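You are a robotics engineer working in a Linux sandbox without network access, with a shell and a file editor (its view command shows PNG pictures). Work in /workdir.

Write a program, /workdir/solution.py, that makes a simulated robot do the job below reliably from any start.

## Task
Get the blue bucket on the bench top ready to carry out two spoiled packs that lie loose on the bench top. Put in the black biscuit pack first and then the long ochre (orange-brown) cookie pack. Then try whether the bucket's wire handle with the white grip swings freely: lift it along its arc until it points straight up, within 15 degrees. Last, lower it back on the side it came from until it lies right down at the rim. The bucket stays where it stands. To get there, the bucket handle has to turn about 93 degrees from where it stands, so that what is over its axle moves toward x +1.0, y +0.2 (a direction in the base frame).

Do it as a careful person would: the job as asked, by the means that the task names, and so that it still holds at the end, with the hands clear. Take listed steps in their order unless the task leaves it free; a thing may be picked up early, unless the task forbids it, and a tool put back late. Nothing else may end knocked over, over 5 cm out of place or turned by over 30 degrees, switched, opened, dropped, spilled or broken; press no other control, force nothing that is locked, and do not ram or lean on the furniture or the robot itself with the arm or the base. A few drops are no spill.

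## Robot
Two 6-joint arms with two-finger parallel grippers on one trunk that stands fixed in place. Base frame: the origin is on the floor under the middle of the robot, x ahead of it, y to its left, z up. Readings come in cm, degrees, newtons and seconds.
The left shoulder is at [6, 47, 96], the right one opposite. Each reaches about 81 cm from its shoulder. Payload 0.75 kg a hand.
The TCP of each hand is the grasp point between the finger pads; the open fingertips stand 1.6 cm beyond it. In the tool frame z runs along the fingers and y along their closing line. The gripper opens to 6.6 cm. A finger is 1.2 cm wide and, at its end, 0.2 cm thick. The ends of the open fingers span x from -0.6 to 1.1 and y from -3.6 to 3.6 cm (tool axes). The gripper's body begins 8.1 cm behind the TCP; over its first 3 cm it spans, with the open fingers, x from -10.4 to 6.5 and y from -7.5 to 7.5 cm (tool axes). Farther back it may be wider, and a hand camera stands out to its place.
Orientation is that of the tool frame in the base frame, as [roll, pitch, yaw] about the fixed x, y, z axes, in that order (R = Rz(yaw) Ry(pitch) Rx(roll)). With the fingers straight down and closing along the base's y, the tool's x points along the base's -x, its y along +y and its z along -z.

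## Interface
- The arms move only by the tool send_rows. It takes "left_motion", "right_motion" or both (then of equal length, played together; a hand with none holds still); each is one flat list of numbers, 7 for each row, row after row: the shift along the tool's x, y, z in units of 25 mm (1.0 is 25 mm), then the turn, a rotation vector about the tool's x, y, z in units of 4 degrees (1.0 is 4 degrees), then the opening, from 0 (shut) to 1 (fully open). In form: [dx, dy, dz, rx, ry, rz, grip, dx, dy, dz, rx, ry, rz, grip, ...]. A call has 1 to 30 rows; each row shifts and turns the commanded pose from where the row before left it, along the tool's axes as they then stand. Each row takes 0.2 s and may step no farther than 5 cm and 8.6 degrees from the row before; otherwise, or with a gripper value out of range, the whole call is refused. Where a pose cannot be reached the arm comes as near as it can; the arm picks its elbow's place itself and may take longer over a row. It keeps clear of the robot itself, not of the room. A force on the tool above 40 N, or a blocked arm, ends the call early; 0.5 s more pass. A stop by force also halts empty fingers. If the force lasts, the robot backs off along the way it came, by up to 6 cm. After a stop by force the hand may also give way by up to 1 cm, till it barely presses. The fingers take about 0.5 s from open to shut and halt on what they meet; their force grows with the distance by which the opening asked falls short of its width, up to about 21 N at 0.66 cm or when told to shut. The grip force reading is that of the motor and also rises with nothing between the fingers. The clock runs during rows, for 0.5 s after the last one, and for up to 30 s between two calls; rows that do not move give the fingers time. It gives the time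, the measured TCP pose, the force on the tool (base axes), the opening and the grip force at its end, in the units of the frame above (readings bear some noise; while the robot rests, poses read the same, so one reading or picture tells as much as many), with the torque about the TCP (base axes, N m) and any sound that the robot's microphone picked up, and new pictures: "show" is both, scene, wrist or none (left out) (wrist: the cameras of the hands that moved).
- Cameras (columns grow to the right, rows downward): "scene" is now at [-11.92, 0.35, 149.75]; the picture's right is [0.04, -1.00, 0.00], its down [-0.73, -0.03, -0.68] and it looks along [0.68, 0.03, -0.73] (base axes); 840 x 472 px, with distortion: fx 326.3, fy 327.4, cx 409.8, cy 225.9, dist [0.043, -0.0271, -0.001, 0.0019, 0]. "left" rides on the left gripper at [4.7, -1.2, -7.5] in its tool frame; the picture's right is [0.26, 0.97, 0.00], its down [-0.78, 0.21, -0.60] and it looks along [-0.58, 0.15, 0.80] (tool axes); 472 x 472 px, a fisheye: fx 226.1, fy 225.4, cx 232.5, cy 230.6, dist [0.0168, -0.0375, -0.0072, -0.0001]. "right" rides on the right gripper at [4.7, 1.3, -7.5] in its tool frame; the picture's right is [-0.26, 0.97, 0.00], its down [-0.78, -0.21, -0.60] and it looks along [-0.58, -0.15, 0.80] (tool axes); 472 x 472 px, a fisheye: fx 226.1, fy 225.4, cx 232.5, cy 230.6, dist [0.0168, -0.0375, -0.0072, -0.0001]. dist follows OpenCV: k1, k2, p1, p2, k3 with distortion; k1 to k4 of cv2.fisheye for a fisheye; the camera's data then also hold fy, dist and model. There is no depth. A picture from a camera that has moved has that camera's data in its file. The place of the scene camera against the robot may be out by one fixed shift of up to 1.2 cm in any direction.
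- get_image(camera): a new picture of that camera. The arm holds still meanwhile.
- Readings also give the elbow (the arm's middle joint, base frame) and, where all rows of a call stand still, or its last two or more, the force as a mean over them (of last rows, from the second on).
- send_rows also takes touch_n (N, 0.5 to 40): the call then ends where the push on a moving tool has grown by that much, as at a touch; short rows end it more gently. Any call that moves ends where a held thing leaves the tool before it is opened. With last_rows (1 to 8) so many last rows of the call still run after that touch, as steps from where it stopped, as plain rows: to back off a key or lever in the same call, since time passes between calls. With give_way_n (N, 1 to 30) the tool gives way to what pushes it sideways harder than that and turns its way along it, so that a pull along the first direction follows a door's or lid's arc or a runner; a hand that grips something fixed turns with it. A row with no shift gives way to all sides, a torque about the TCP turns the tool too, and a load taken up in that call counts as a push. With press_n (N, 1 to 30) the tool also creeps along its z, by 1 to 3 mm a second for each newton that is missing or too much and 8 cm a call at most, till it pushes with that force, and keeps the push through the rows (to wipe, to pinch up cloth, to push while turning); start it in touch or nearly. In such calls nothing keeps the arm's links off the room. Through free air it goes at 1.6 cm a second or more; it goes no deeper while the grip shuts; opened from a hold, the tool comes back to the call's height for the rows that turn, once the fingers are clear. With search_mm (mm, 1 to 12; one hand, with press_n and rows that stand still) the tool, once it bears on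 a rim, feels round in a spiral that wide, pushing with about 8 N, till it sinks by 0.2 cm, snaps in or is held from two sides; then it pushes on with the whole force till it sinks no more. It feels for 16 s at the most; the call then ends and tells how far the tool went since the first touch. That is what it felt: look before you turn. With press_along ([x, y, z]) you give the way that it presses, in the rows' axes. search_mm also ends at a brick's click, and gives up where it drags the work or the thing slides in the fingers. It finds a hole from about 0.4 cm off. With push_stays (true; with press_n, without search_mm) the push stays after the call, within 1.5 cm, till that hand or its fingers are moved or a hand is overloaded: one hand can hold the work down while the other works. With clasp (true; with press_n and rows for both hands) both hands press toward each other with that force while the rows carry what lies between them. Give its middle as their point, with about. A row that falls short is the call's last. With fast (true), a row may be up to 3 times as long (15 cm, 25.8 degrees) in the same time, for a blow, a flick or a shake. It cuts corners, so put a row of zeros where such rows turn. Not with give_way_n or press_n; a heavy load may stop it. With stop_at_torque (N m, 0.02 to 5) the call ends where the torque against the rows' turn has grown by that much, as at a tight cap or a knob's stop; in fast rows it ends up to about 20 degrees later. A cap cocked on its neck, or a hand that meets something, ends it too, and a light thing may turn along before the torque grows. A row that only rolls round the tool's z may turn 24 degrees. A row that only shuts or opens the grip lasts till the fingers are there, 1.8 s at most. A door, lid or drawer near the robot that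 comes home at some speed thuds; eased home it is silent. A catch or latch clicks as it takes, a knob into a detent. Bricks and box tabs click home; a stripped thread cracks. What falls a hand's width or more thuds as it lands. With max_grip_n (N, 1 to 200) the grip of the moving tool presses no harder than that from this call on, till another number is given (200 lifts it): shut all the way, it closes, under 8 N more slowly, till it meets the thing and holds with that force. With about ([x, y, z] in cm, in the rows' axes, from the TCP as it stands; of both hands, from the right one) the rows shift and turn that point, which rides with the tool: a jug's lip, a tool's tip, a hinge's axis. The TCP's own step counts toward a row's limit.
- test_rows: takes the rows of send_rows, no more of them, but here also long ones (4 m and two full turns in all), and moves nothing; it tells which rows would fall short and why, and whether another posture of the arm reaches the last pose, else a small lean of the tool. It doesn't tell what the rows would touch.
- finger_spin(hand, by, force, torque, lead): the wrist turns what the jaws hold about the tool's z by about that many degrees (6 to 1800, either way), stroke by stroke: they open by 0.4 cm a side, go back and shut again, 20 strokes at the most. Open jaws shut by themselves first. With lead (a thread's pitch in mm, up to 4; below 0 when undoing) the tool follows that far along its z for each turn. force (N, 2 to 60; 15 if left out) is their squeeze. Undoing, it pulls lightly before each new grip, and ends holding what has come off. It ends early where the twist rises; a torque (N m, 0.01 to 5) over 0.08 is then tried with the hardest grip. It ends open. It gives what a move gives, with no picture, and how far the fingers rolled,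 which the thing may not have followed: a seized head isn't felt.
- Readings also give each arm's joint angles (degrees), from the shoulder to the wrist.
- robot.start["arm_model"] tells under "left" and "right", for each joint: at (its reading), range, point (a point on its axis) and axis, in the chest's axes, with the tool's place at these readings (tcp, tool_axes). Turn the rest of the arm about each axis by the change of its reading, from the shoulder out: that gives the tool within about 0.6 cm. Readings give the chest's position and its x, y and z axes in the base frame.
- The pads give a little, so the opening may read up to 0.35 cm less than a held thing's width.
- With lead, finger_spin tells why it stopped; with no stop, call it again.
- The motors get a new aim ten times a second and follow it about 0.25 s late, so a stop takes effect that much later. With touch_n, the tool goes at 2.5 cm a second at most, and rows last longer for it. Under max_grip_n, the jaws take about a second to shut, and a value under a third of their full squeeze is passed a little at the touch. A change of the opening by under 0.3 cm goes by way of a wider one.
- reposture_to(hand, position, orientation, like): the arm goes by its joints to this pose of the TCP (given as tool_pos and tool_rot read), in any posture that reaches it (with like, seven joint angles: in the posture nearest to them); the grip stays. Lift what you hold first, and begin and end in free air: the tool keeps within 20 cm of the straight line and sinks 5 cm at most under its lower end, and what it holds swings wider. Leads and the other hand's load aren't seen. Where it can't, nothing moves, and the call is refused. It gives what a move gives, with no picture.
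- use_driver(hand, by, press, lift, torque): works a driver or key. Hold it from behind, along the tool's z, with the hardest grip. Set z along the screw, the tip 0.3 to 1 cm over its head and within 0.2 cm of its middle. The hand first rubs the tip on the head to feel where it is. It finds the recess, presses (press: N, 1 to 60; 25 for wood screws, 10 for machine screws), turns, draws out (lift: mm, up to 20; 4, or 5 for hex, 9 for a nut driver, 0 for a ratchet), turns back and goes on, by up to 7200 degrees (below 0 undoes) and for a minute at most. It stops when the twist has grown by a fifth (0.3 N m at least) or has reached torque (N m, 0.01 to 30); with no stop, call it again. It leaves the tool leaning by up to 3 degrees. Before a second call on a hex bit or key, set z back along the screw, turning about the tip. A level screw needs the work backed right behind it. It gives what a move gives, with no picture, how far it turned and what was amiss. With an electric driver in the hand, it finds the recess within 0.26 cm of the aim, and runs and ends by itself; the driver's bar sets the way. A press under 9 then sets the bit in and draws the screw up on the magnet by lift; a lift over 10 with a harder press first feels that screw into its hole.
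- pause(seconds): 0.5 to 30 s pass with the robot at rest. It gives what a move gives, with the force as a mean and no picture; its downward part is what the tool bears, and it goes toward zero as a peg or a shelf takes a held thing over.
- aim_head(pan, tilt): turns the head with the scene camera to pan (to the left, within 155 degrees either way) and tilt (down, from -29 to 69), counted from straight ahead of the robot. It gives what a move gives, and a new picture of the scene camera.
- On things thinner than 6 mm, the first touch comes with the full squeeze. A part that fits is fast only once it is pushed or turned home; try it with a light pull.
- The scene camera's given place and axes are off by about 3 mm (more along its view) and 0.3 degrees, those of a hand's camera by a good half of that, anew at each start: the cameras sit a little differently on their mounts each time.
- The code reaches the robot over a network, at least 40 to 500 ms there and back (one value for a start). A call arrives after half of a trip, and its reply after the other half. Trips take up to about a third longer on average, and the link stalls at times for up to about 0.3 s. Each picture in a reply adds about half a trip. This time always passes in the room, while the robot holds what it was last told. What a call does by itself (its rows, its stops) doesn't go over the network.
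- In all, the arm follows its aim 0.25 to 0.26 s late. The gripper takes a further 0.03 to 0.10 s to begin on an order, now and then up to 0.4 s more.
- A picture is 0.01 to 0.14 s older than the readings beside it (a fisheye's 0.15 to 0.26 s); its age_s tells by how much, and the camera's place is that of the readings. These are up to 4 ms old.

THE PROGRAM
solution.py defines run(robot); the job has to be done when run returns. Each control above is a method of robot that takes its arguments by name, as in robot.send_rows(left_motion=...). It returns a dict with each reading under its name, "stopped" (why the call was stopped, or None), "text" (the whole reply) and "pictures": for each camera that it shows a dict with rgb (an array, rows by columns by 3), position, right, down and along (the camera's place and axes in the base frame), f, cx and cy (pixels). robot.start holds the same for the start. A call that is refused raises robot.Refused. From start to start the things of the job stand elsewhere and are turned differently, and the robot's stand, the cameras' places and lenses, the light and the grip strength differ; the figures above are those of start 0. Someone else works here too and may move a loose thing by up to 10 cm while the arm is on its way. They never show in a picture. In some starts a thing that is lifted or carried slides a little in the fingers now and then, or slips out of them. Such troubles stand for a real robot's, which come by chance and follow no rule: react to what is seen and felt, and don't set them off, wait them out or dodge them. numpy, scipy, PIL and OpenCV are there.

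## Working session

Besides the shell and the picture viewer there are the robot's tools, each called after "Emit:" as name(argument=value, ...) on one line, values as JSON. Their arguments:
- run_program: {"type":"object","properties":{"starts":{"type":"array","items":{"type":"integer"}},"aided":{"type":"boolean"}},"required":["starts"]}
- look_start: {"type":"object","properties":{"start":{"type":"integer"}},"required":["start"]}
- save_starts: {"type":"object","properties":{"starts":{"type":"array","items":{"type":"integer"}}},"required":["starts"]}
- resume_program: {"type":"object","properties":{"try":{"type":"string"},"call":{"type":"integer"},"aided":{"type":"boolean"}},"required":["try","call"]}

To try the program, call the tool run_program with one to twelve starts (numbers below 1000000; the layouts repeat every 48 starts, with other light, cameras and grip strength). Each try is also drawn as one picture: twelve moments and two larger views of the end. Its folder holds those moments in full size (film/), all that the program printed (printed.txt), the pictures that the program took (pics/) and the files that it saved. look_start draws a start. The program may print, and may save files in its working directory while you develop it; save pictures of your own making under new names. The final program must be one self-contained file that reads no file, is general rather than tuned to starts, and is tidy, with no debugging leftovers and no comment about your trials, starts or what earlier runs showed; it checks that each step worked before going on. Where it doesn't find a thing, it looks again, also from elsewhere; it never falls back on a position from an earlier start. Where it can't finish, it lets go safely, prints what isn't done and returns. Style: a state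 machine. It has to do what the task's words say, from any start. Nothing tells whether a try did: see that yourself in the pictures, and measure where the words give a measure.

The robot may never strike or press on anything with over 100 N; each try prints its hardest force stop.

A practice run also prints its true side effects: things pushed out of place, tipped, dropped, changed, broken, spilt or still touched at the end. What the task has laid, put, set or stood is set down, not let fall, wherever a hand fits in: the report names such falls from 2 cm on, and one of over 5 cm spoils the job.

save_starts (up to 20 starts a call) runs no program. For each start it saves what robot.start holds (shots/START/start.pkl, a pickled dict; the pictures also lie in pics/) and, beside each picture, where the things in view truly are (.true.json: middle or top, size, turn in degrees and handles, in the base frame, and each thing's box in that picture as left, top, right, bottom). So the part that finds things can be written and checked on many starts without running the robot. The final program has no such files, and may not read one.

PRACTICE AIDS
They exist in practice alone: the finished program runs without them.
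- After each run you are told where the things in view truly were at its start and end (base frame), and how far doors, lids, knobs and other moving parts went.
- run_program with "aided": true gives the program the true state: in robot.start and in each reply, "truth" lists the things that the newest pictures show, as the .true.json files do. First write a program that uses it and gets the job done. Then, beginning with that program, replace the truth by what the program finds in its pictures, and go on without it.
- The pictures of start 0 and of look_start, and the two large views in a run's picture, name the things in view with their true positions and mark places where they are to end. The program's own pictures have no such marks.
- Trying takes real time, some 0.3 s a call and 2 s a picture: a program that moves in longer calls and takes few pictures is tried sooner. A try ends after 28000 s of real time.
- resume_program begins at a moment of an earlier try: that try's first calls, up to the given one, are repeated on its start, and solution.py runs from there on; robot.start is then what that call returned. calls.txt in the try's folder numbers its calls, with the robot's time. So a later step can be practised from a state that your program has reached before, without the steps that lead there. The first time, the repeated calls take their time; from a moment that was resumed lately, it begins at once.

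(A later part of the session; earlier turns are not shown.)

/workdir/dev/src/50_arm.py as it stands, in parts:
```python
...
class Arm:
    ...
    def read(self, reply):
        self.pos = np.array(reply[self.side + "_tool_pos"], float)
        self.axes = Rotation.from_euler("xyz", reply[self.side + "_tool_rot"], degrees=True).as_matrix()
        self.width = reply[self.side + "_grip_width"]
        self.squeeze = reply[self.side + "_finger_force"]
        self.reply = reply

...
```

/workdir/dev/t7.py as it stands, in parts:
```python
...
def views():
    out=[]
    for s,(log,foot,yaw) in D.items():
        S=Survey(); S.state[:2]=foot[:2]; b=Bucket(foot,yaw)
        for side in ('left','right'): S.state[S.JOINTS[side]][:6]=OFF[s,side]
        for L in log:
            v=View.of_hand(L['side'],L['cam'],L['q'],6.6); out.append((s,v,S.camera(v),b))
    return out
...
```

```bash
cd /workdir; cat dev/src/37_find.py dev/src/40_plan.py dev/src/45_handle.py dev/src/50_arm.py
```

```text
# ---------------------------------------------------------------- finding the other things

FINGERTIP_OUTLINE = np.array([(1.54, 4.47, -1.34), (0.85, 3.4, 1.66), (-0.04, 3.3, 1.66), (-0.72, 3.48, -0.34)])


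def mount_shift(views):
    """How far a hand's camera sits from its given place, from where the open fingertips show in its pictures."""
    light, cam = np.max([view.colour.mean(-1) for view in views], 0), views[0].cam

    def cost(shifts):
        total = 0.0
        for side in (1, -1):
            corners = FINGERTIP_OUTLINE * [1, side, 1]
            points = between(corners[:-1], corners[1:], 12)[:, 1:-1].reshape(-1, 3)
            ahead = points + 0.1 * np.repeat(np.diff(corners, axis=0), 10, 0)
            outward = unit(project(cam, ahead) - project(cam, points))[:, ::-1] * [-side, side]
            outer, inner = (sample(light, project(cam, points - shifts[:, None]) + k * outward) for k in (1.2, -1.2))
            total = total + ((inner - outer) / (inner + outer + 0.1)).mean(-1)
        return total

    return search(cost, np.zeros(3), 0.22, rounds=16, count=150)[0]


def find_carton(view, cam):
    """The middle of the carton's front foot: where there is cardboard above and bench around. Or None."""
    level, warmth, hue = tones(view)
    card = (warmth > 0.13) & (warmth < 0.38) & (hue > 0.33) & (level < 0.75)
    bench = (np.abs(warmth) < 0.09) & (level > 0.45)
    signs = (card.astype(np.float32) - bench) * ~view.hidden
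    inner = np.vstack([box_edges((0, -11.5, 0.7), (0, 11.5, 10), 1.0), box_edges((1, 12.2, 1), (12, 12.2, 8), 1.5)])
    outer = np.vstack([box_edges((-2.5, -13, 0), (-1, 13, 0), 1.0), box_edges((0, -13.6, 0), (0, -13, 5), 0.7),
                       box_edges((0, 13.3, 0), (12, 14.5, 0), 1.5)])
    feet = np.stack(np.meshgrid(np.arange(45, 85, 0.8), np.arange(-70, -15, 0.8), [BENCH_Z]), -1).reshape(-1, 1, 3)
    fit = sample(signs, project(cam, feet + inner)).mean(-1) - sample(signs, project(cam, feet + outer)).mean(-1)
    return feet[fit.argmax(), 0] if fit.max() > 0.8 else None


def pack_masks(view, kind):
    """The pixels that show the pack's colour, and those that may show its sheen or its shadow."""
    level, warmth, hue = tones(view)
    if kind is BLACK:
        grey = (warmth > -0.08) & (warmth < 0.18)
        core, likely, doubtful = grey & (level < 0.29) & (warmth < 0.14), grey & (level < 0.37), grey & (level < 0.47)
    else:
        orange = (hue > 0.33) & (hue < 0.8)
        core, likely, doubtful = (orange & (warmth > least) for least in (0.4, 0.22, 0.12))
    near = (cv2.dilate(core.astype(np.uint8), disc(6 if view.name == "scene" else 14)) > 0) & ~view.hidden
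    mask = cv2.morphologyEx((likely & near).astype(np.uint8), cv2.MORPH_CLOSE, disc(3))
    return binary_fill_holes(cv2.morphologyEx(mask, cv2.MORPH_OPEN, disc(1))), doubtful & near


def covered(weights, cam, points):
    """The sum of the weights within the outline of the points, and the number of pixels there."""
    corners = cv2.convexHull(project(cam, points).astype(np.float32))[:, 0]
    low = np.clip(np.floor(corners.min(0)).astype(int), 0, np.array(weights.shape[::-1]) - 1)
    patch = weights[low[1]:max(int(corners[:, 1].max()), low[1]) + 2, low[0]:max(int(corners[:, 0].max()), low[0]) + 2]
    inside = cv2.fillConvexPoly(np.zeros(patch.shape, np.uint8), np.round(16 * (corners - low)).astype(np.int32), 1, shift=4)
    return patch[inside > 0].sum(), cv2.contourArea(corners) + 1


def find_pack(kind, view, cam, world, flat=False):
    """The pack as it rests on the open bench, or None. It is taken to lie as it did unless the picture is clear."""
    mask, doubtful = pack_masks(view, kind)
    _, labels, stats, middles = cv2.connectedComponentsWithStats(mask.astype(np.uint8))
    places = on_level(cam, middles, BENCH_Z + 3.5)
    ranges = np.linalg.norm(places - cam["position"], axis=1)
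    areas = stats[:, cv2.CC_STAT_AREA] * (ranges / cam["f"]) ** 2
    free = (world.on_bench(places) > -2) & (replace(world, packs=()).clearance(places + 2.5 * UP) > -1)
    plausible = free & (areas > 25) & (areas < 500) & (places[:, 0] < world.carton[0] + 20) & (places[:, 1] < 68)
    bucket = silhouette(cam, world.bucket.foot + np.vstack(bucket_parts(0.0))) > 0
    best, best_fit = None, 0.3
    for blob in np.flatnonzero(plausible[1:]) + 1:
        behind = np.linalg.norm((places[blob] - cam["position"])[:2]) > np.linalg.norm((world.bucket.foot - cam["position"])[:2])
        weights = np.where(mask, 1.0, (doubtful | view.hidden | bucket & behind) - 1.0)
        scale = (ranges[blob] / cam["f"]) ** 2 / (kind.length * kind.width)
        for lie in (flat, not flat):
            def cost(trials):
                return [-scale * covered(weights, cam, Pack.resting(kind, *t, lie).outline())[0] for t in trials]

            starts = [(*places[blob, :2], yaw) for yaw in range(0, 180, 15)]
            found, _ = search(cost, starts[np.argmin(cost(starts))], (1.2, 1.2, 10), rounds=12, count=48)
            pack = Pack.resting(kind, *found, lie)
            total, area = covered(weights, cam, pack.outline())
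            spilt = (labels == blob).sum() - covered(labels == blob, cam, pack.outline())[0]
            fit = (total - 0.5 * min(spilt, area)) / area - 0.1 * (lie != flat)
            if fit > best_fit:
                best, best_fit = pack, fit
            find_pack.log.append(round(fit, 2))
    return best


find_pack.log = []


# ---------------------------------------------------------------- planning

APPROACH = 9.0


def search(cost, guess, spread, rounds=20, count=96):
    """The cheapest vector that a cloud of trials finds as it drifts and shrinks, and its cost."""
    rng = np.random.default_rng(0)
    best = mean = np.asarray(guess, float)
    cov = np.diag(np.broadcast_to(spread, mean.shape) ** 2.0)
    for _ in range(rounds):
        trials = rng.multivariate_normal(mean, cov, count, method="eigh")
        trials[0] = best
        costs = np.nan_to_num(cost(trials), nan=1e6)
        elite = trials[np.argsort(costs)[:count // 6]]
        cov = 0.4 * cov + 0.6 * (elite - mean).T @ (elite - mean) / len(elite)
        best, mean = elite[0], elite.mean(0)
    return best, costs.min()


def short_of(value, wanted):
    return np.maximum(wanted - value, 0)


def tightness(gap):
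    """A cost that sets in gently at a gap of 2.5 cm and steeply at 1 cm."""
    return 0.6 * short_of(gap, 2.5) + 5 * short_of(gap, 1.0)


def hand_points(side, q, opening, held=None):
    """Points on the fingers and on what they hold."""
    shape = finger_points(opening)
    return carried(shape if held is None else np.vstack([shape, held.outline()]), *tool_pose(side, q))


def self_gap(side, q):
    """How far the palm keeps from the arm's own forearm and shoulder."""
    forearm, _, _, tool = link_poses(side, q)
    palm = carried(PALM_SHAPE, *tool)
    along_arm = (palm - forearm[0][..., None, :]) @ forearm[1]
    to_forearm = np.hypot(np.hypot(along_arm[..., 0], along_arm[..., 1]), short_of(FOREARM, along_arm[..., 2])) - 4.0
    to_shoulder = np.linalg.norm((palm - SHOULDER[side])[..., :2], axis=-1) - 12.0
    return np.minimum(to_forearm, to_shoulder).min(-1)


def free_gap(world, side, q, opening=FULL_OPENING, held=None):
    """The least gap round the arm in the open. Only the fingers and their load may come down to the bench."""
    arm, hand = arm_points(side, q), hand_points(side, q, opening, held)
    gaps = (world.clearance(np.concatenate([arm, hand], -2)).min(-1), self_gap(side, q) + 2.0,
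            arm[..., 2].min(-1) - BENCH_Z, joint_slack(q) * 5 + 4.0)
    return np.min(gaps, 0)


def bucket_gap(world, side, q, held=None):
    """The least gap round the arm as it reaches into the bucket. What it holds may brush the wall."""
    arm, bucket = arm_points(side, q), world.bucket
    links, palm = arm[..., :-len(PALM_SHAPE), :], arm[..., -len(PALM_SHAPE):, :]
    fingers = hand_points(side, q, FULL_OPENING)
    over_rim = bucket.inside(links) + 3 * short_of(RIM_RADIUS + 1.5, bucket.polar(links)[0])
    gaps = [over_rim.min(-1), bucket.inside(palm).min(-1),
            bucket.inside(fingers).min(-1), fingers[..., 2].min(-1) - FLOOR_Z + 1.5,
            world.around(arm[..., ::3, :]).min(-1), self_gap(side, q) + 2.0, joint_slack(q) * 5 + 4.0]
    if held is not None:
        load = carried(held.outline(), *tool_pose(side, q))
        gaps.append((bucket.inside(load) + np.interp(load[..., 2], (FLOOR_Z + 8, RIM_Z - 4), (1.5, -0.8))).min(-1))
    return np.min(gaps, 0)


def straight(side, q, shift, count=6):
    """Postures that shift the tool along a straight line."""
    pos, axes = tool_pose(side, q)
    return joints_for(side, between(pos, pos + shift, count), axes[..., None, :, :])


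def plan_transit(world, side, start, goal, opening=FULL_OPENING, held=None):
    """Postures that lead through the open from one posture to another, or None."""
    def gaps(path):
        low = hand_points(side, path, opening, held)[..., 2].min(-1) - BENCH_Z
        return np.minimum(free_gap(world, side, path, opening, held), low)

    def through(via, count):
        return np.concatenate([between(start + 0 * via, via, count), between(via, goal + 0 * via, count)], -2)

    def cost(via):
        length = np.linalg.norm(via - start, axis=-1) + np.linalg.norm(via - goal, axis=-1)
        lack = short_of(gaps(through(via, 9)), 4.0)
        return 3 * lack.max(-1) + lack.mean(-1) + 0.01 * length

    needed = min(gaps(np.array([start, goal])).min() - 0.4, 3.0)
    if gaps(between(start, goal, 40)).min() >= needed:
        return np.array([start, goal])
    middle = (start + goal) / 2
    drawn_in = np.concatenate([middle[:1], [-25.0, 75.0], middle[3:]])
    best = None
    for guess in (middle, drawn_in):
        via, _ = search(cost, guess, (15, 15, 15, 25, 20, 25), rounds=7, count=42)
        gap = gaps(through(via, 30)).min()
        if best is None or gap > best[0]:
            best = gap, np.array([start, via, goal])
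        if gap >= needed:
            break
    return best[1] if best[0] >= min(needed, 1.5) else None


@dataclass(frozen=True)
class Hold:
    """A way to take a pack across its thickness: how far from its middle, and how steeply to its length."""
    offset: float
    slope: float
    rise: float = 0.0
    camera_down: bool = True

    def tool_pose(self, pack, end, lean=0.0):
        outward = end * pack.axes[:, 0]
        up = from_rotvec(lean * outward) @ pack.axes[:, 2]
        s, c = np.sin(np.radians(self.slope)), np.cos(np.radians(self.slope))
        z, x = -c * outward - s * up, (s * outward - c * up) * (1 if self.camera_down else -1)
        return pack.centre + self.offset * outward + self.rise * pack.axes[:, 2], np.column_stack([x, np.cross(z, x), z])

    def held(self, kind):
        pack = Pack.resting(kind, 0, 0, 0)
        return pack.seen_from(*self.tool_pose(pack, 1))


def deepest_posture(world, side, held, floor):
    """The posture that brings a held pack lowest in the bucket, and the height of the pack's middle then."""
    def cost(q):
        pos, axes = tool_pose(side, q)
        sunk = short_of(carried(held.outline(), pos, axes)[..., 2].min(-1), floor)
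        return (pos + axes @ held.centre)[..., 2] + 5 * sunk + tightness(bucket_gap(world, side, q, held))

    toward = unit((world.bucket.foot - SHOULDER[side]) * [1, 1, 0])
    reach = min(np.linalg.norm((world.bucket.foot - SHOULDER[side])[:2]) - 6, 54)
    axes = turn(2, bearing(toward)) @ turn(1, 160.0)
    guess = joints_for(side, SHOULDER[side] + reach * toward + 24 * UP + HAND_LENGTH * axes[:, 2], axes)
    found = [search(cost, np.append(guess[:5], twist), (2, 4, 6, 8, 8, 25), rounds=30) for twist in (0, -110, 110)]
    return min(found, key=lambda f: f[1])


def way_out(world, side, q, held):
    """Postures that draw the hand and its load out of the bucket."""
    def lowest(p):
        return hand_points(side, p, FULL_OPENING, held)[..., 2].min(-1)

    path = [q]
    while lowest(path[-1]) < RIM_Z + 4:
        last, level = path[-1], lowest(path[-1]) + 2.0
        q, _ = search(lambda p: 3 * short_of(lowest(p), level) + tightness(bucket_gap(world, side, p, held))
                      + 0.01 * (((p - last) * (2, 1, 1, 1, 1, 0.6)) ** 2).sum(-1),
                      last, (1, 3, 4, 3, 4, 4), rounds=10, count=60)
        if len(path) > 30:
            return None
        path.append(q)


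def grasp_paths(world, side, pos, axes):
    """Postures that come in to tool poses along the fingers, and that lift from there; and their least gap."""
    axes = axes[..., None, :, :]
    approach = joints_for(side, between(pos - APPROACH * axes[..., 0, :, 2], pos, 5), axes)
    lift = joints_for(side, between(pos, pos + 5 * UP, 3), axes)
    both = np.concatenate([approach, lift], -2)
    good = followable(both)
    gap = np.full(good.shape, -9.0)
    if good.any():
        gap[good] = free_gap(world, side, both[good]).min(-1)
    return approach, lift, gap


# ---------------------------------------------------------------- planning the handle's swing

TOP_LIFT = 85.0


@dataclass(frozen=True)
class Catch:
    """How the half-open fingers straddle the handle: its radius there, their opening, and how deep they reach.

    They come in level, as near to the rim as lets them pass it, and reach deeper once they are over it.
    """
    radius: float
    opening: float
    tips: float
    depth: float


AT_GRIP, AT_WIRE = Catch(1.0, 3.8, 14.2, 2.8), Catch(0.2, 2.4, 13.95, 2.3)


@dataclass(frozen=True, eq=False)
class Swing:
    """Postures that come in to the resting handle, pass the rim with it and take it up along its arc."""
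    side: str
    catch: Catch
    approach: np.ndarray
    rise: np.ndarray
    arc: np.ndarray
    bottom: np.ndarray
    shape: np.ndarray
    flip: int


def swing_postures(bucket, side, catch, flip, shape):
    """The postures of a swing. Its shape is the place along the wire, and the hand's slant at the start and the top."""
    along, first, last = shape[..., :1], shape[..., None, 1:4], shape[..., None, 4:7]
    square = np.array([[0, 0, -1], [-flip, 0, 0], [0, flip, 0]], float)

    def slant(angles):
        return turn(2, angles[..., 0]) @ turn(1, angles[..., 1]) @ turn(0, angles[..., 2])

    def resting_on(point, axes, depth):
        return point - apply(axes, [0.3, flip * (catch.radius - catch.opening / 2), 1.6 - depth])

    level = turn(2, bucket.yaw + along) @ slant(first) @ square
    pos, out = resting_on(bucket.wire(along, REST_LIFT), level, 0.6), heading(bucket.yaw + along)
    for _ in range(2):
        pos = pos + (catch.tips - bucket.polar(carried(finger_points(catch.opening), pos, level))[0].min(-1))[..., None] * out
    play = catch.opening - 2 * catch.radius
    entry, bottom = pos - play / 2 * UP, pos - (play + 0.1) * UP
    face = bucket.wire(along, REST_LIFT)[..., 2:] - catch.radius
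    over = pos + (RIM_Z + 0.2 - face) * UP

    clear = np.degrees(np.arcsin(np.clip((RIM_Z + 2.0 + catch.radius - AXLE_Z) / WIRE_RADIUS / np.cos(np.radians(along)), 0, 0.9)))
    share = np.linspace(0, 1, 9)
    lift = clear + (TOP_LIFT - clear) * share
    m = inverse(bucket.handle_axes(clear) @ turn(2, along)) @ level @ square.T
    begun = np.degrees(np.stack([np.arctan2(m[..., 1, 0], m[..., 0, 0]), -np.arcsin(m[..., 2, 0]),
                                 np.arctan2(m[..., 2, 1], m[..., 2, 2])], -1))
    axes = bucket.handle_axes(lift) @ turn(2, along) @ slant(begun + (last - begun) * share[:, None]) @ square
    arc = resting_on(bucket.wire(along + 0 * lift, lift), axes, catch.depth)
    approach = between(entry + 6 * unit(out - level[..., 2]), entry, 4)[..., 0, :, :]
    rise = np.concatenate([between(entry, over, 7)[..., 0, 1:, :], between(over[..., 0, :], arc[..., 0, :], 5)[..., 1:, :]], -2)
    return (joints_for(side, approach, level), joints_for(side, rise, level), joints_for(side, arc, axes),
            joints_for(side, bottom, level))


def swing_gap(world, side, path):
    """The least gap round the arm during a swing, the fingers aside."""
    points = arm_points(side, path)
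    gaps = (world.clearance(points).min(-1), self_gap(side, path) + 2.0, points[..., 2].min(-1) - BENCH_Z,
            joint_slack(path) * 0.5 + 1.0)
    return np.min(gaps, 0).min(-1)


def plan_swings(world):
    """Ways to swing the handle, the best first."""
    def cost(shape, side, catch, flip):
        shape = shape * ([catch is AT_WIRE] + 6 * [1])
        approach, rise, arc, _ = swing_postures(world.bucket, side, catch, flip, shape)
        path = np.concatenate([approach[:, ::3], rise[:, 5:6], arc], -2)
        steps = np.nan_to_num(np.abs(np.diff(path, axis=-2)), nan=0).max((-1, -2))
        pos, axes = tool_pose(side, np.nan_to_num(path))
        unreached = np.isnan(path).any(-1).mean(-1)
        strain = (np.abs(shape[:, 1:]) / (45, 14, 10, 50, 35, 20)) ** 4
        place = (short_of(np.abs(shape[:, 0]), 28) + short_of(40, np.abs(shape[:, 0])) ** 2 / 300) if catch is AT_WIRE else 0
        total = strain.sum(-1) + place + 0.05 * short_of(25, steps) + 30 * unreached + 0.2 * short_of(joint_slack(path).min(-1), 0)
        whole = unreached == 0
        gap = np.full(len(shape), -3.0)
        if whole.any():
            gap[whole] = np.maximum(swing_gap(world, side, path[whole][:, ::2]), -3)
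        return total + 2 * tightness(gap - 0.5)

    found = []
    for side in SHOULDER:
        for catch, along in ((AT_GRIP, 0), (AT_WIRE, 45), (AT_WIRE, -45)):
            for flip in (1, -1):
                spread = np.array([10, 35, 7, 5, 35, 20, 10])
                shape, price = search(lambda s: cost(s, side, catch, flip), [along] + 6 * [0], spread, rounds=10, count=60)
                shape = shape * ([catch is AT_WIRE] + 6 * [1])
                swing = Swing(side, catch, *swing_postures(world.bucket, side, catch, flip, shape), shape, flip)
                path = np.vstack([swing.bottom, swing.approach, swing.rise, swing.arc])
                if followable(path) and swing_gap(world, side, path) > 1.0:
                    found.append((price + 1.5 * (catch is AT_WIRE), swing))
    plan_swings.log = [round(f[0], 1) for f in sorted(found, key=lambda f: f[0])]
    return [swing for _, swing in sorted(found, key=lambda f: f[0])]


# ---------------------------------------------------------------- moving the arms

class Trouble(Exception):
    """A step did not work."""


class Arm:
    """Sends series of postures as rows and keeps track of the commanded pose."""

    def __init__(self, robot, side):
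        self.robot, self.side = robot, side
        self.read(robot.start)
        self.aim_pos, self.aim_axes = self.pos, self.axes
        self.opening = FULL_OPENING if self.width > FULL_OPENING - 0.3 else self.width

    def read(self, reply):
        self.pos = np.array(reply[self.side + "_tool_pos"], float)
        self.axes = Rotation.from_euler("xyz", reply[self.side + "_tool_rot"], degrees=True).as_matrix()
        self.width = reply[self.side + "_grip_width"]
        self.squeeze = reply[self.side + "_finger_force"]
        self.reply = reply

    def posture_of(self, pos, axes):
        wrist = pos - HAND_LENGTH * axes[:, 2] - SHOULDER[self.side]
        return joints_for(self.side, pos - unit(wrist) * short_of(60.5, np.linalg.norm(wrist)), axes)

    @property
    def posture(self):
        return self.posture_of(self.pos, self.axes)

    @property
    def aim(self):
        return self.posture_of(self.aim_pos, self.aim_axes)

    def send(self, rows, **options):
        try:
            reply = self.robot.send_rows(**{self.side + "_motion": np.ravel(rows).tolist()}, **options)
        except self.robot.Refused as refusal:
            raise Trouble(f"the {self.side} arm's rows were refused: {refusal}") from None
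        self.read(reply)
        if reply["stopped"]:
            self.aim_pos, self.aim_axes = self.pos, self.axes
            raise Trouble(reply["stopped"])

    def follow(self, path, step=3.5, **options):
        """Go through the postures, by at most step cm and twice as many degrees a row."""
        corners = np.vstack([self.aim, path])
        dense = np.vstack([between(a, b, int(np.abs(b - a).max()) + 2)[1:] for a, b in zip(corners, corners[1:])])
        pos, axes = tool_pose(self.side, np.vstack([corners[:1], dense]))
        effort = np.max([np.linalg.norm(np.diff(pos, axis=0), axis=1),
                         np.linalg.norm(to_rotvec(inverse(axes[:-1]) @ axes[1:]), axis=1) / 2,
                         np.abs(np.diff(np.vstack([corners[:1], dense]), axis=0)).max(1) / 2.5], 0)
        way = np.concatenate([[0], np.cumsum(effort + 1e-6)])
        ease = np.ones(int(way[-1] / step) + 2)
        ease[[0, -1]] = 0.5
        marks = np.cumsum(ease) / ease.sum() * way[-1]
        stops = np.column_stack([np.interp(marks, way, joint) for joint in np.vstack([corners[:1], dense]).T])
        for batch in np.array_split(stops, (len(stops) + 29) // 30):
            rows = []
            for pos, axes in zip(*tool_pose(self.side, batch)):
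                rows.append([*(pos - self.aim_pos) @ self.aim_axes / 2.5, *to_rotvec(self.aim_axes.T @ axes) / 4,
                             self.opening / FULL_OPENING])
                self.aim_pos, self.aim_axes = pos, axes
            self.send(rows, **options)
        if np.linalg.norm(self.pos - self.aim_pos) > 4.5:
            self.aim_pos, self.aim_axes = self.pos, self.axes
            raise Trouble(f"the {self.side} arm did not get where it was sent")

    def settle(self, q, within=0.3):
        """Lead the command past the posture until the soft joints have come to it."""
        for _ in range(3):
            if np.linalg.norm(tool_pose(self.side, q)[0] - self.pos) < within:
                break
            lead = np.clip(self.aim + 0.8 * (q - self.posture), q - 3.5, q + 3.5)
            self.follow([np.clip(lead, JOINT_LOW - 1.5, JOINT_HIGH + 1.5)])

    def set_opening(self, opening, rows=2, **options):
        steps = np.linspace(min(self.opening, FULL_OPENING), opening, rows + 1)[1:]
        self.opening = opening
        self.send([[0] * 6 + [s / FULL_OPENING] for s in steps], **options)

    def look(self):
        """A picture of the hand's camera."""
        return self.robot.get_image(camera=self.side)["pictures"][self.side]
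```

```bash
cd /workdir; cat dev/aid.py dev/load.py dev/tw.py dev/e5.py dev/e7.py dev/t18.py dev/build.sh dev/mont.py
```

```text
np.set_printoptions(precision=2, suppress=True, linewidth=190)
NAMES={BLACK:'chocolate biscuit pack',OCHRE:'cookie pack'}
def truth(d,name):
    c=[t for t in d.get('truth',[]) if name in t['name'] and (name!='bucket' or t['name']==name)]
    c=[t for t in c if t.get('centre',[0,0,0])[1]>-60 or 'carton' in name]
    return c[0] if c else None
def true_world(d):
    b=truth(d,'bucket'); f=truth(d,'carton')['pivot']
    P=tuple(Pack.resting(k,*truth(d,n)['centre'][:2],truth(d,n)['yaw']) for k,n in NAMES.items())
    return World(Bucket(np.array([*b['centre'][:2],85.]),b['yaw']-90),np.array([f[0],f[1],85.]),P)
def say(tag,A,q=None):
    d=A.reply; e=A.pos-(A.aim_pos if q is None else tool_pose(A.side,q)[0])
    print(tag,A.side,'t',d['t'],'p',A.pos,'err',e,'f',d[A.side+'_wrist_force'],'w',A.width,A.squeeze,'q',A.posture.round(),d.get('sound',''))
def true_pack(robot,kind,side):
    for cam in (side,'scene'):
        t=truth(robot.get_image(camera=cam),NAMES[kind])
        if t: break
    if 'yaw' in t: return Pack.resting(kind,*t['centre'][:2],t['yaw'])
    c=np.array(t['corners']); print('   corners',t); d=np.linalg.svd((c-c.mean(0))[:,:2])[2][0]
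    return Pack.resting(kind,*t['centre'][:2],bearing(d))
_send=Arm.send
def _soft(self,rows,**o):
    try: _send(self,rows,**o)
    except Trouble as e: print('   TROUBLE',e)
import sys,glob,json,pickle,os,re
exec(''.join(open(f).read() for f in sorted(glob.glob('/workdir/dev/src/*.py'))))
np.set_printoptions(precision=2,suppress=True,linewidth=170)
def loadpic(path):
    c=json.load(open(path+'.json')); c={k:(np.array(v) if isinstance(v,list) else v) for k,v in c.items()}
    c['rgb']=cv2.imread(path+'.png')[...,::-1].copy(); return c
def start(s): return pickle.load(open(f'/workdir/shots/{s}/start.pkl','rb'))
def true(s):
    T={}
    for c in ('scene','left','right'):
        for t in json.load(open(f'/workdir/shots/{s}/pics/000_{c}.true.json'))['things']:
            if t['name'] not in T or abs(T[t['name']]['centre'][2]-88)>abs(t['centre'][2]-88): T[t['name']]=t
    return T
def draw(im,c,P,col,S=1,closed=False,dots=False):
    u=((project(c,P)+.5)*S-.5)
    if dots:
        for p in u: cv2.circle(im,tuple(np.round(p).astype(int)),1,col,-1)
    else: cv2.polylines(im,[np.round(u*16).astype(np.int32)],closed,col,1,cv2.LINE_AA,4)
def big(c,S=1,g=0.75): return cv2.resize((255*(c['rgb'][...,::-1]/255.)**g).astype(np.uint8),None,fx=S,fy=S,interpolation=cv2.INTER_CUBIC)
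def sheet(o,cols,path='/workdir/dev/z.png'):
    o=list(o)
    while len(o)%cols: o.append(o[0]*0)
    cv2.imwrite(path,np.vstack([np.hstack(o[i:i+cols]) for i in range(0,len(o),cols)]))
exec(open('/workdir/dev/load.py').read())
import time
def world(s):
    T=true(s); b=T['bucket']; f=[t for n,t in T.items() if 'carton' in n][0]['pivot']
    P=tuple(Pack.resting(k,*T[n]['centre'][:2],T[n]['yaw']) for k,n in ((BLACK,'chocolate biscuit pack'),(OCHRE,'cookie pack')))
    return World(Bucket(np.array([*b['centre'][:2],85.]),b['yaw']-90),np.array([f[0],f[1],85.]),P)
def run(robot):
    W=true_world(robot.start)
    for side,pack in zip(('right','left'),W.packs):
        A=Arm(robot,side); W=W.without(pack.kind); name=NAMES[pack.kind]
        def tell(tag,held=None):
            e=robot.get_image(camera=side); d=robot.get_image(camera='scene'); t=truth(d,name) or truth(e,name); say(tag,A)
            if t: print('    ',t,'in tool',(np.array(t['centre'])-A.pos)@A.axes, 'planned',held.centre if held else '')
        for k in range(3):
            opts=[]
            for hold in (Hold(5,48,False),Hold(5,55,False),Hold(5,45),Hold(5,32)):
                for end in (1,-1):
                    ap,lift,gap=grasp_paths(W,side,*hold.tool_pose(pack,end)); print(hold,end,gap)
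                    if gap>0.8: opts.append((hold,end,ap,lift))
            hold,end,ap,lift=opts[0]; held=hold.held(pack.kind)
            A.follow(plan_transit(replace(W,packs=W.packs+(pack,)),side,A.aim,ap[0])); A.settle(ap[0]); say('pre',A)
            old,pack=pack,true_pack(robot,pack.kind,side)
            if np.linalg.norm(old.centre-pack.centre)<0.5: break
        A.follow(ap,1.5); A.settle(ap[-1]); tell('at')
        A.set_opening(0,3); tell('shut',held)
        A.follow(lift,1.0); tell('lift',held)
        q,c=deepest_posture(W,side,held,FLOOR_Z+(0 if pack.kind is BLACK else 1)); out=way_out(W,side,q,held); print(q,c,held.moved_to(*tool_pose(side,q)))
        A.follow(plan_transit(W,side,A.aim,out[-1],3,held),2.5); tell('over',held)
        A.follow(out[::-1][:len(out)//2],1.5); tell('half',held)
        A.follow(out[::-1][len(out)//2:],1.2); A.settle(q); tell('down',held)
        A.set_opening(FULL_OPENING,6); tell('open')
        A.follow(out,2); tell('out')
        A.follow(plan_transit(W,side,A.aim,HOME)); say('home',A)
import pickle
def run(robot):
    W=true_world(robot.start); rng=np.random.default_rng(1); log=[]
    for side in ('left','right'):
        A=Arm(robot,side); n=0
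        while n<12:
            q=rng.uniform([-75,-20,25,-120,20,-165],[75,50,130,120,115,165],(20000,6)); pos,ax=tool_pose(side,q)
            p,m=HAND_CAMERA[side]; cam=pos+ax@p; look=ax@unit([-.75,.15*m,.62]); v=W.bucket.foot+16*UP-cam; d=np.linalg.norm(v,axis=1)
            ok=((look*v).sum(1)/d>0.97)&(d<40)&(d>24)&(pos[:,2]<(112 if n%2 else 126))&(np.abs(q-A.aim).max(1)<(150 if n else 200))&(pos[:,2]>92)
            q=q[ok]
            if not len(q): continue
            q=q[free_gap(W,side,q)>4]
            if not len(q): continue
            path=plan_transit(W,side,A.aim,q[0])
            if path is None: continue
            A.follow(path); robot.pause(seconds=0.5); d=robot.pause(seconds=0.5); A.read(d); c=A.look(); n+=1
            log.append(dict(side=side,pos=A.pos,axes=A.axes,q=A.posture,cam=c,aim=q[0],prev=path[-2])); say(n,A)
        A.follow(plan_transit(W,side,A.aim,HOME))
    pickle.dump((log,W.bucket.foot,W.bucket.yaw),open('views.pkl','wb'))
exec(open('/workdir/dev/tw.py').read())
for s in map(int,sys.argv[1:]):
    W=replace(world(s),packs=()); t=time.time(); S=plan_swings(W)
    print(s,W.bucket.foot[:2],wrap(W.bucket.yaw),plan_swings.log,*([S[0].side,S[0].flip,S[0].shape.round(),S[0].approach[-1].round(),S[0].arc[-1].round()] if S else []),round(time.time()-t,1),flush=True)
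#!/bin/bash
# build.sh [extra files...] -> solution.py
cd /workdir; cat dev/src/*.py "$@" > solution.py; python3 -m py_compile solution.py && wc -l solution.py
import cv2,numpy as np,sys,glob
# mont.py rundir cols scale name...
d=sys.argv[1]; cols=int(sys.argv[2]); sc=float(sys.argv[3]); o=[]
for n in sys.argv[4:]:
    im=cv2.imread(f'{d}/pics/{n}.png') if not n.endswith('.png') else cv2.imread(f'{d}/{n}')
    if im.shape[1]>700: im=im[:,184:656]
    im=(255*(im/255.)**0.75).astype(np.uint8)
    im=cv2.resize(im,None,fx=sc,fy=sc,interpolation=cv2.INTER_AREA if sc<1 else cv2.INTER_CUBIC); cv2.putText(im,n,(3,14),0,.5,(0,255,255),1); o.append(im)
while len(o)%cols: o.append(o[0]*0)
cv2.imwrite('dev/z.png',np.vstack([np.hstack(o[i:i+cols]) for i in range(0,len(o),cols)]))
```

```bash
cd /workdir; cat > dev/t19.py <<'E'
exec(open('/workdir/dev/load.py').read())
for r in ('013_start11','013_start20','013_start5'):
    log,_,_=pickle.load(open(f'runs/{r}/views.pkl','rb')) if os.path.exists(f'runs/{r}/views.pkl') else pickle.load(open(glob.glob(f'runs/{r}/**/views.pkl',recursive=True)[0],'rb'))
    for side in ('left','right'):
        L=[l for l in log if l['side']==side]
        e=np.array([l['q']-l['aim'] for l in L]); d=np.array([l['aim']-l['prev'] for l in L])
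        print(r,side)
        out=[]
        for j in range(6):
            A=np.column_stack([np.ones(len(L)),np.sign(d[:,j])]); c=np.linalg.lstsq(A,e[:,j],rcond=None)[0]
            out.append(f'{c[0]:5.2f} {c[1]:5.2f} ({(e[:,j]-A@c).std():.2f})')
        print(' | '.join(out))
print(np.hstack([e,d.round()]))
E
python3 dev/t19.py; ls runs/013_start5; cat runs/010_start20/printed.txt | cut -c1-260 | head -60
```

```text
013_start11 left
-0.13 -0.07 (0.11) |  0.75 -0.83 (0.40) | -0.12 -0.18 (0.19) |  0.63 -0.24 (0.29) |  0.15 -0.08 (0.33) | -0.19 -0.06 (0.37)
013_start11 right
 0.22 -0.08 (0.27) |  0.55 -0.78 (0.27) |  0.06 -0.26 (0.26) | -0.65 -0.15 (0.24) |  0.06 -0.15 (0.24) |  0.29 -0.17 (0.31)
013_start20 left
-0.22 -0.02 (0.16) |  0.74 -0.74 (0.13) |  0.05 -0.39 (0.30) |  0.75 -0.19 (0.37) |  0.04 -0.29 (0.22) | -0.40 -0.01 (0.34)
013_start20 right
 0.27 -0.12 (0.19) |  0.74 -0.75 (0.38) | -0.07 -0.30 (0.19) | -0.60 -0.19 (0.26) |  0.32 -0.14 (0.29) |  0.20 -0.09 (0.28)
013_start5 left
-0.21 -0.07 (0.15) |  0.40 -0.56 (0.48) | -0.12 -0.24 (0.23) |  0.56 -0.17 (0.23) |  0.01 -0.28 (0.26) | -0.19 -0.03 (0.21)
013_start5 right
 0.31 -0.12 (0.18) |  0.62 -0.83 (0.14) |  0.09 -0.38 (0.12) | -0.59 -0.06 (0.26) |  0.00 -0.01 (0.34) |  0.17 -0.22 (0.27)
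[[ -0.03  -0.34  -0.3   -0.55  -0.01   0.08  22.    20.    34.   102.   -24.    -4.  ]
 [  0.13   1.47   0.37  -0.56  -0.15   0.35  12.    -7.   -23.   -49.    -0.    -9.  ]
 [  0.15   1.37  -0.2   -0.78  -0.48   0.18  19.    -2.    27.    24.   -44.   -14.  ]
 [  0.31   1.17   0.41  -0.49  -0.28   0.48 -27.    -3.   -13.   -46.    27.   -54.  ]
 [  0.18   1.45   0.54  -0.38   0.64   0.14  37.    -3.    -3.   -68.   -14.    64.  ]
 [  0.74   1.43   0.55  -1.03  -0.     0.37  -1.    -5.    -4.    21.    18.    17.  ]
 [  0.55  -0.13   0.5    0.06  -0.55  -0.66 -19.    13.    -4.   127.   -46.    50.  ]
 [  0.3   -0.02   0.25  -0.69  -0.12   0.73   8.    13.   -28.   -80.    65.   -31.  ]
 [  0.53   1.61  -0.49  -0.7    0.43   0.52  -7.   -17.    11.   -18.   -10.   -50.  ]
 [  0.27  -0.23  -0.15  -0.85   0.15   0.24  -1.     8.    12.    17.   -19.    -8.  ]
 [  0.42   1.65   0.67  -0.34   0.36   0.44  31.    -3.    -8.   -98.    20.   -12.  ]
 [  0.13  -0.35  -0.35  -0.72   0.13   0.49 -55.     5.    15.   108.   -13.   -48.  ]]
calls.txt
film
film.png
pics
printed.txt
solution.py
views.pkl
Hold(offset=5, slope=48, camera_down=False) 1 3.182087192973441
Hold(offset=5, slope=48, camera_down=False) -1 3.1820871929734693
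Hold(offset=5, slope=55, camera_down=False) 1 3.6062260742603645
Hold(offset=5, slope=55, camera_down=False) -1 3.750409209631373
Hold(offset=5, slope=45, camera_down=True) 1 3.1969271662218857
Hold(offset=5, slope=45, camera_down=True) -1 3.7518911308432195
Hold(offset=5, slope=32, camera_down=True) 1 1.5660262341201525
Hold(offset=5, slope=32, camera_down=True) -1 2.2227156966935837
pre right t 6.5 p [ 24.79 -22.92  95.56] err [0.14 0.12 0.12] f [0.6, -1.5, 3.8] w 6.59 0.0 q [ 65.  16.  99. -21. 101. -28.] 
at right t 9.3 p [ 25.39 -28.99  88.57] err [ 0.11  0.04 -0.18] f [4.3, 10.2, -0.4] w 6.59 0.1 q [ 60.  16. 116. -23.  86. -26.] 
     {'name': 'chocolate biscuit pack', 'centre': [25.8, -34.0, 88.7], 'size': [16.0, 4.5, 7.5], 'yaw': 96.0, 'tilt': 0, 'foot_top_z': [85.0, 92.5]} in tool [3.77 0.13 3.32] planned 
shut right t 12.2 p [ 25.43 -29.08  88.49] err [ 0.15 -0.05 -0.26] f [2.7, 6.1, -0.9] w 2.16 27.7 q [ 60.  16. 116. -24.  85. -26.] 
     {'name': 'chocolate biscuit pack', 'centre': [25.9, -33.9, 88.8], 'corners': [[26.6, -41.8, 89.5], [25.7, -25.7, 91.7], [25.1, -25.7, 88.8], [26.0, -41.8, 92.3]], 'top_z': 92.5} in tool [3.76 0.05 3.07] planned [3.72 0.   3.35]
lift right t 15.2 p [ 25.11 -29.39  92.87] err [-0.17 -0.36 -0.88] f [1.1, -0.4, -11.0] w 2.13 28.8 q [ 60.  11. 114. -23.  93. -29.] 
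     {'name': 'chocolate biscuit pack', 'centre': [25.4, -34.1, 93.2], 'corners': [[26.1, -42.0, 93.9], [25.4, -25.9, 96.0], [24.8, -25.9, 93.1], [25.5, -42.0, 91.1]], 'top_z': 96.9} in tool [3.63 0.2  3.03] planned [3.72 0.   3.35]
[ 46.88  41.16  45.82   0.06  68.45 -41.36] 93.85575701447782 Pack(kind=Kind(name='black biscuit pack', length=16.0, thickness=4.5, width=7.5), centre=array([49.71, -3.88, 93.85]), axes=array([[-0.2 , -0.96, -0.2 ],
       [ 0.5 ,  0.07, -0.86],
       [ 0.84, -0.27,  0.47]]))
over right t 25.7 p [ 46.97  -4.3  126.84] err [-0.1   0.16 -0.58] f [-11.2, -10.6, -9.8] w 2.11 28.9 q [ 47.  23.  35.  -3.  65. -44.] 
     {'name': 'chocolate biscuit pack', 'centre': [49.6, -5.1, 122.9], 'corners': [[55.1, -2.9, 116.5], [46.4, -0.5, 129.5], [44.2, -7.5, 129.5], [52.8, -9.7, 118.8]], 'top_z': 129.8} in tool [3.54 0.24 3.24] planned [3.72 0.   3.35]
half right t 29.5 p [ 48.65  -1.41 113.97] err [ 0.05  0.03 -0.13] f [-5.8, -4.1, -1.8] w 2.11 28.5 q [ 47.  31.  40.  -1.  67. -44.] 
     {'name': 'chocolate biscuit pack', 'centre': [50.5, -2.9, 109.7], 'corners': [[55.2, -2.1, 104.9], [48.4, 2.7, 116.0], [46.2, -4.6, 114.9], [52.6, -8.5, 103.4]], 'top_z': 117.7} in tool [3.6  0.29 3.29] planned [3.72 0.   3.35]
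down right t 34.1 p [48.75 -1.41 97.94] err [ 0.04 -0.04 -0.11] f [3.8, 4.3, 5.9] w 2.11 28.8 q [ 47.  41.  46.  -0.  69. -42.] 
     {'name': 'chocolate biscuit pack', 'centre': [49.5, -3.9, 93.8], 'corners': [[50.8, 1.6, 97.6], [49.1, 3.0, 99.1], [47.7, -9.0, 91.1], [49.9, -10.7, 88.5]], 'top_z': 102.6} in tool [3.65 0.26 3.25] planned [3.72 0.   3.35]
open right t 38.4 p [48.65 -1.38 97.86] err [-0.06 -0.01 -0.19] f [8.5, 10.8, 5.6] w 6.56 0.0 q [ 47.  41.  46.   0.  69. -42.] 
     {'name': 'chocolate biscuit pack', 'centre': [48.3, -3.4, 92.9], 'corners': [[51.0, -8.9, 90.2], [47.3, 3.8, 97.7], [45.8, 2.1, 95.6], [49.3, -10.5, 88.0]], 'top_z': 101.3} in tool [3.44 1.55 3.82] planned 
out right t 43.4 p [ 47.66  -3.27 124.51] err [ 0.59  1.19 -2.91] f [0.3, 1.4, -8.7] w 6.56 0.0 q [ 47.  25.  35.  -3.  64. -44.] 
     {'name': 'chocolate biscuit pack', 'centre': [45.4, -2.3, 87.6], 'corners': [[51.4, -8.4, 87.9], [45.9, 6.3, 87.6], [39.2, 3.9, 87.6], [44.8, -10.9, 87.4]], 'top_z': 89.7} in tool [19.56 24.18 20.03] planned 
home right t 48.5 p [ 30.74 -47.01 115.45] err [ 0.53 -0.01 -0.36] f [12.5, 0.7, 8.8] w 6.56 0.0 q [  0. -18.  91.  -0. 108.  -1.] 
Hold(offset=5, slope=48, camera_down=False) 1 -9.0
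Hold(offset=5, slope=48, camera_down=False) -1 2.7820871929734494
Hold(offset=5, slope=55, camera_down=False) 1 -9.0
Hold(offset=5, slope=55, camera_down=False) -1 4.390618123468179
Hold(offset=5, slope=45, camera_down=True) 1 -9.0
Hold(offset=5, slope=45, camera_down=True) -1 3.9863961030678894
Hold(offset=5, slope=32, camera_down=True) 1 -9.0
Hold(offset=5, slope=32, camera_down=True) -1 1.822715696693578
pre left t 54.5 p [38.2  34.9  95.17] err [0.19 0.02 0.48] f [2.6, 1.9, 6.4] w 6.59 0.0 q [ -2. -11. 135. -53.  43. -89.] 
at left t 57.3 p [41.18 30.03 88.33] err [-0.2   0.14 -0.02] f [-10.1, 4.1, 3.4] w 6.59 0.2 q [-12.   5. 133. -72.  30. -74.] 
     {'name': 'cookie pack', 'centre': [44.1, 25.7, 88.3], 'size': [17.4, 5.6, 6.7], 'yaw': -57.0, 'tilt': 0, 'foot_top_z': [85.0, 91.7]} in tool [ 3.87 -0.11  3.5 ] planned 
shut left t 61.5 p [41.31 29.9  88.33] err [-0.07  0.01 -0.02] f [-3.5, 1.9, 2.7] w 0.11 30.0 q [-12.   5. 133. -72.  30. -74.] 
     {'name': 'cookie pack', 'centre': [43.1, 25.1, 88.6], 'corners': [[48.1, 19.4, 92.0], [40.6, 33.4, 90.7], [37.6, 30.6, 85.7], [42.8, 17.0, 86.5]], 'top_z': 92.4} in tool [3.92 1.1  3.12] planned [3.72 0.   3.35]
lift left t 65.0 p [41.16 29.95 92.17] err [-0.22  0.06 -1.18] f [0.3, -1.8, -11.0] w 0.14 30.0 q [-12.  -1. 130. -56.  34. -92.] 
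     {'name': 'cookie pack', 'centre': [43.5, 25.3, 92.4], 'corners': [[50.2, 20.7, 94.4], [40.5, 33.2, 94.8], [36.7, 29.8, 90.7], [44.7, 17.4, 89.6]], 'top_z': 95.9} in tool [4.07 0.56 3.2 ] planned [3.72 0.   3.35]
[-50.23  45.06  40.53  -0.1   63.35  64.41] 95.05552137711017 Pack(kind=Kind(name='ochre cookie pack', length=17.4, thickness=5.6, width=6.7), centre=array([50.78, -1.63, 94.45]), axes=array([[-0.56,  0.83,  0.06],
       [-0.37, -0.32,  0.87],
       [ 0.74,  0.46,  0.49]]))
over left t 80.2 p [ 44.84  -3.07 125.79] err [ 0.18 -0.17 -0.59] f [-15.5, 19.4, -18.2] w 0.11 30.3 q [-51.  31.  26.  -4.  61.  57.] 
     {'name': 'cookie pack', 'centre': [47.3, -0.8, 118.2], 'corners': [[50.6, 4.3, 113.0], [46.2, 5.4, 112.6], [44.0, -6.3, 123.1], [48.6, -6.8, 123.8]], 'top_z': 126.7} in tool [ 6.82 -3.54  3.13] planned [3.72 0.   3.35]
half left t 83.7 p [ 46.48  -5.37 114.24] err [ 0.07 -0.15 -0.75] f [-5.2, 5.8, -2.0] w 0.16 30.3 q [-51.  38.  30.  -4.  62.  55.] 
     {'name': 'cookie pack', 'centre': [48.2, -5.0, 105.8], 'corners': [[51.6, -1.8, 99.3], [47.6, 0.2, 99.2], [44.7, -8.8, 112.1], [49.1, -10.2, 112.3]], 'top_z': 115.0} in tool [ 5.16 -3.51  5.95] planned [3.72 0.   3.35]
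down left t 89.7 p [47.99 -3.52 98.21] err [ 0.24 -0.04  0.89] f [0.8, -1.1, 7.7] w 0.11 30.6 q [-50.  45.  40.   0.  64.  65.] 
     {'name': 'cookie pack', 'centre': [52.0, -6.5, 92.7], 'corners': [[57.9, -7.0, 87.5], [48.6, -1.2, 97.8], [45.6, -6.5, 97.5], [55.2, -11.2, 89.2]], 'top_z': 100.3} in tool [0.48 1.69 7.23] planned [3.72 0.   3.35]
open left t 93.1 p [47.96 -3.38 97.19] err [ 0.21  0.1  -0.13] f [-1.0, 2.5, 3.5] w 6.56 0.1 q [-50.  46.  41.   0.  64.  65.] 
     {'name': 'cookie pack', 'centre': [52.7, 0.5, 91.0], 'corners': [[58.3, -6.5, 89.7], [52.8, 7.3, 95.6], [46.8, 7.1, 92.5], [52.6, -6.4, 86.4]], 'top_z': 97.0} in tool [ 6.81 -0.17  5.42] planned 
out left t 98.4 p [ 45.54  -3.87 123.38] err [ 0.88 -0.97 -3.  ] f [1.0, 0.8, -5.8] w 6.56 0.1 q [-51.  33.  25.  -4.  61.  57.] 
home left t 103.8 p [ 30.76  46.73 115.63] err [ 0.55 -0.27 -0.18] f [10.8, -0.8, 8.4] w 6.56 0.0 q [ -0. -18.  90.  -0. 108.  -0.] 
```

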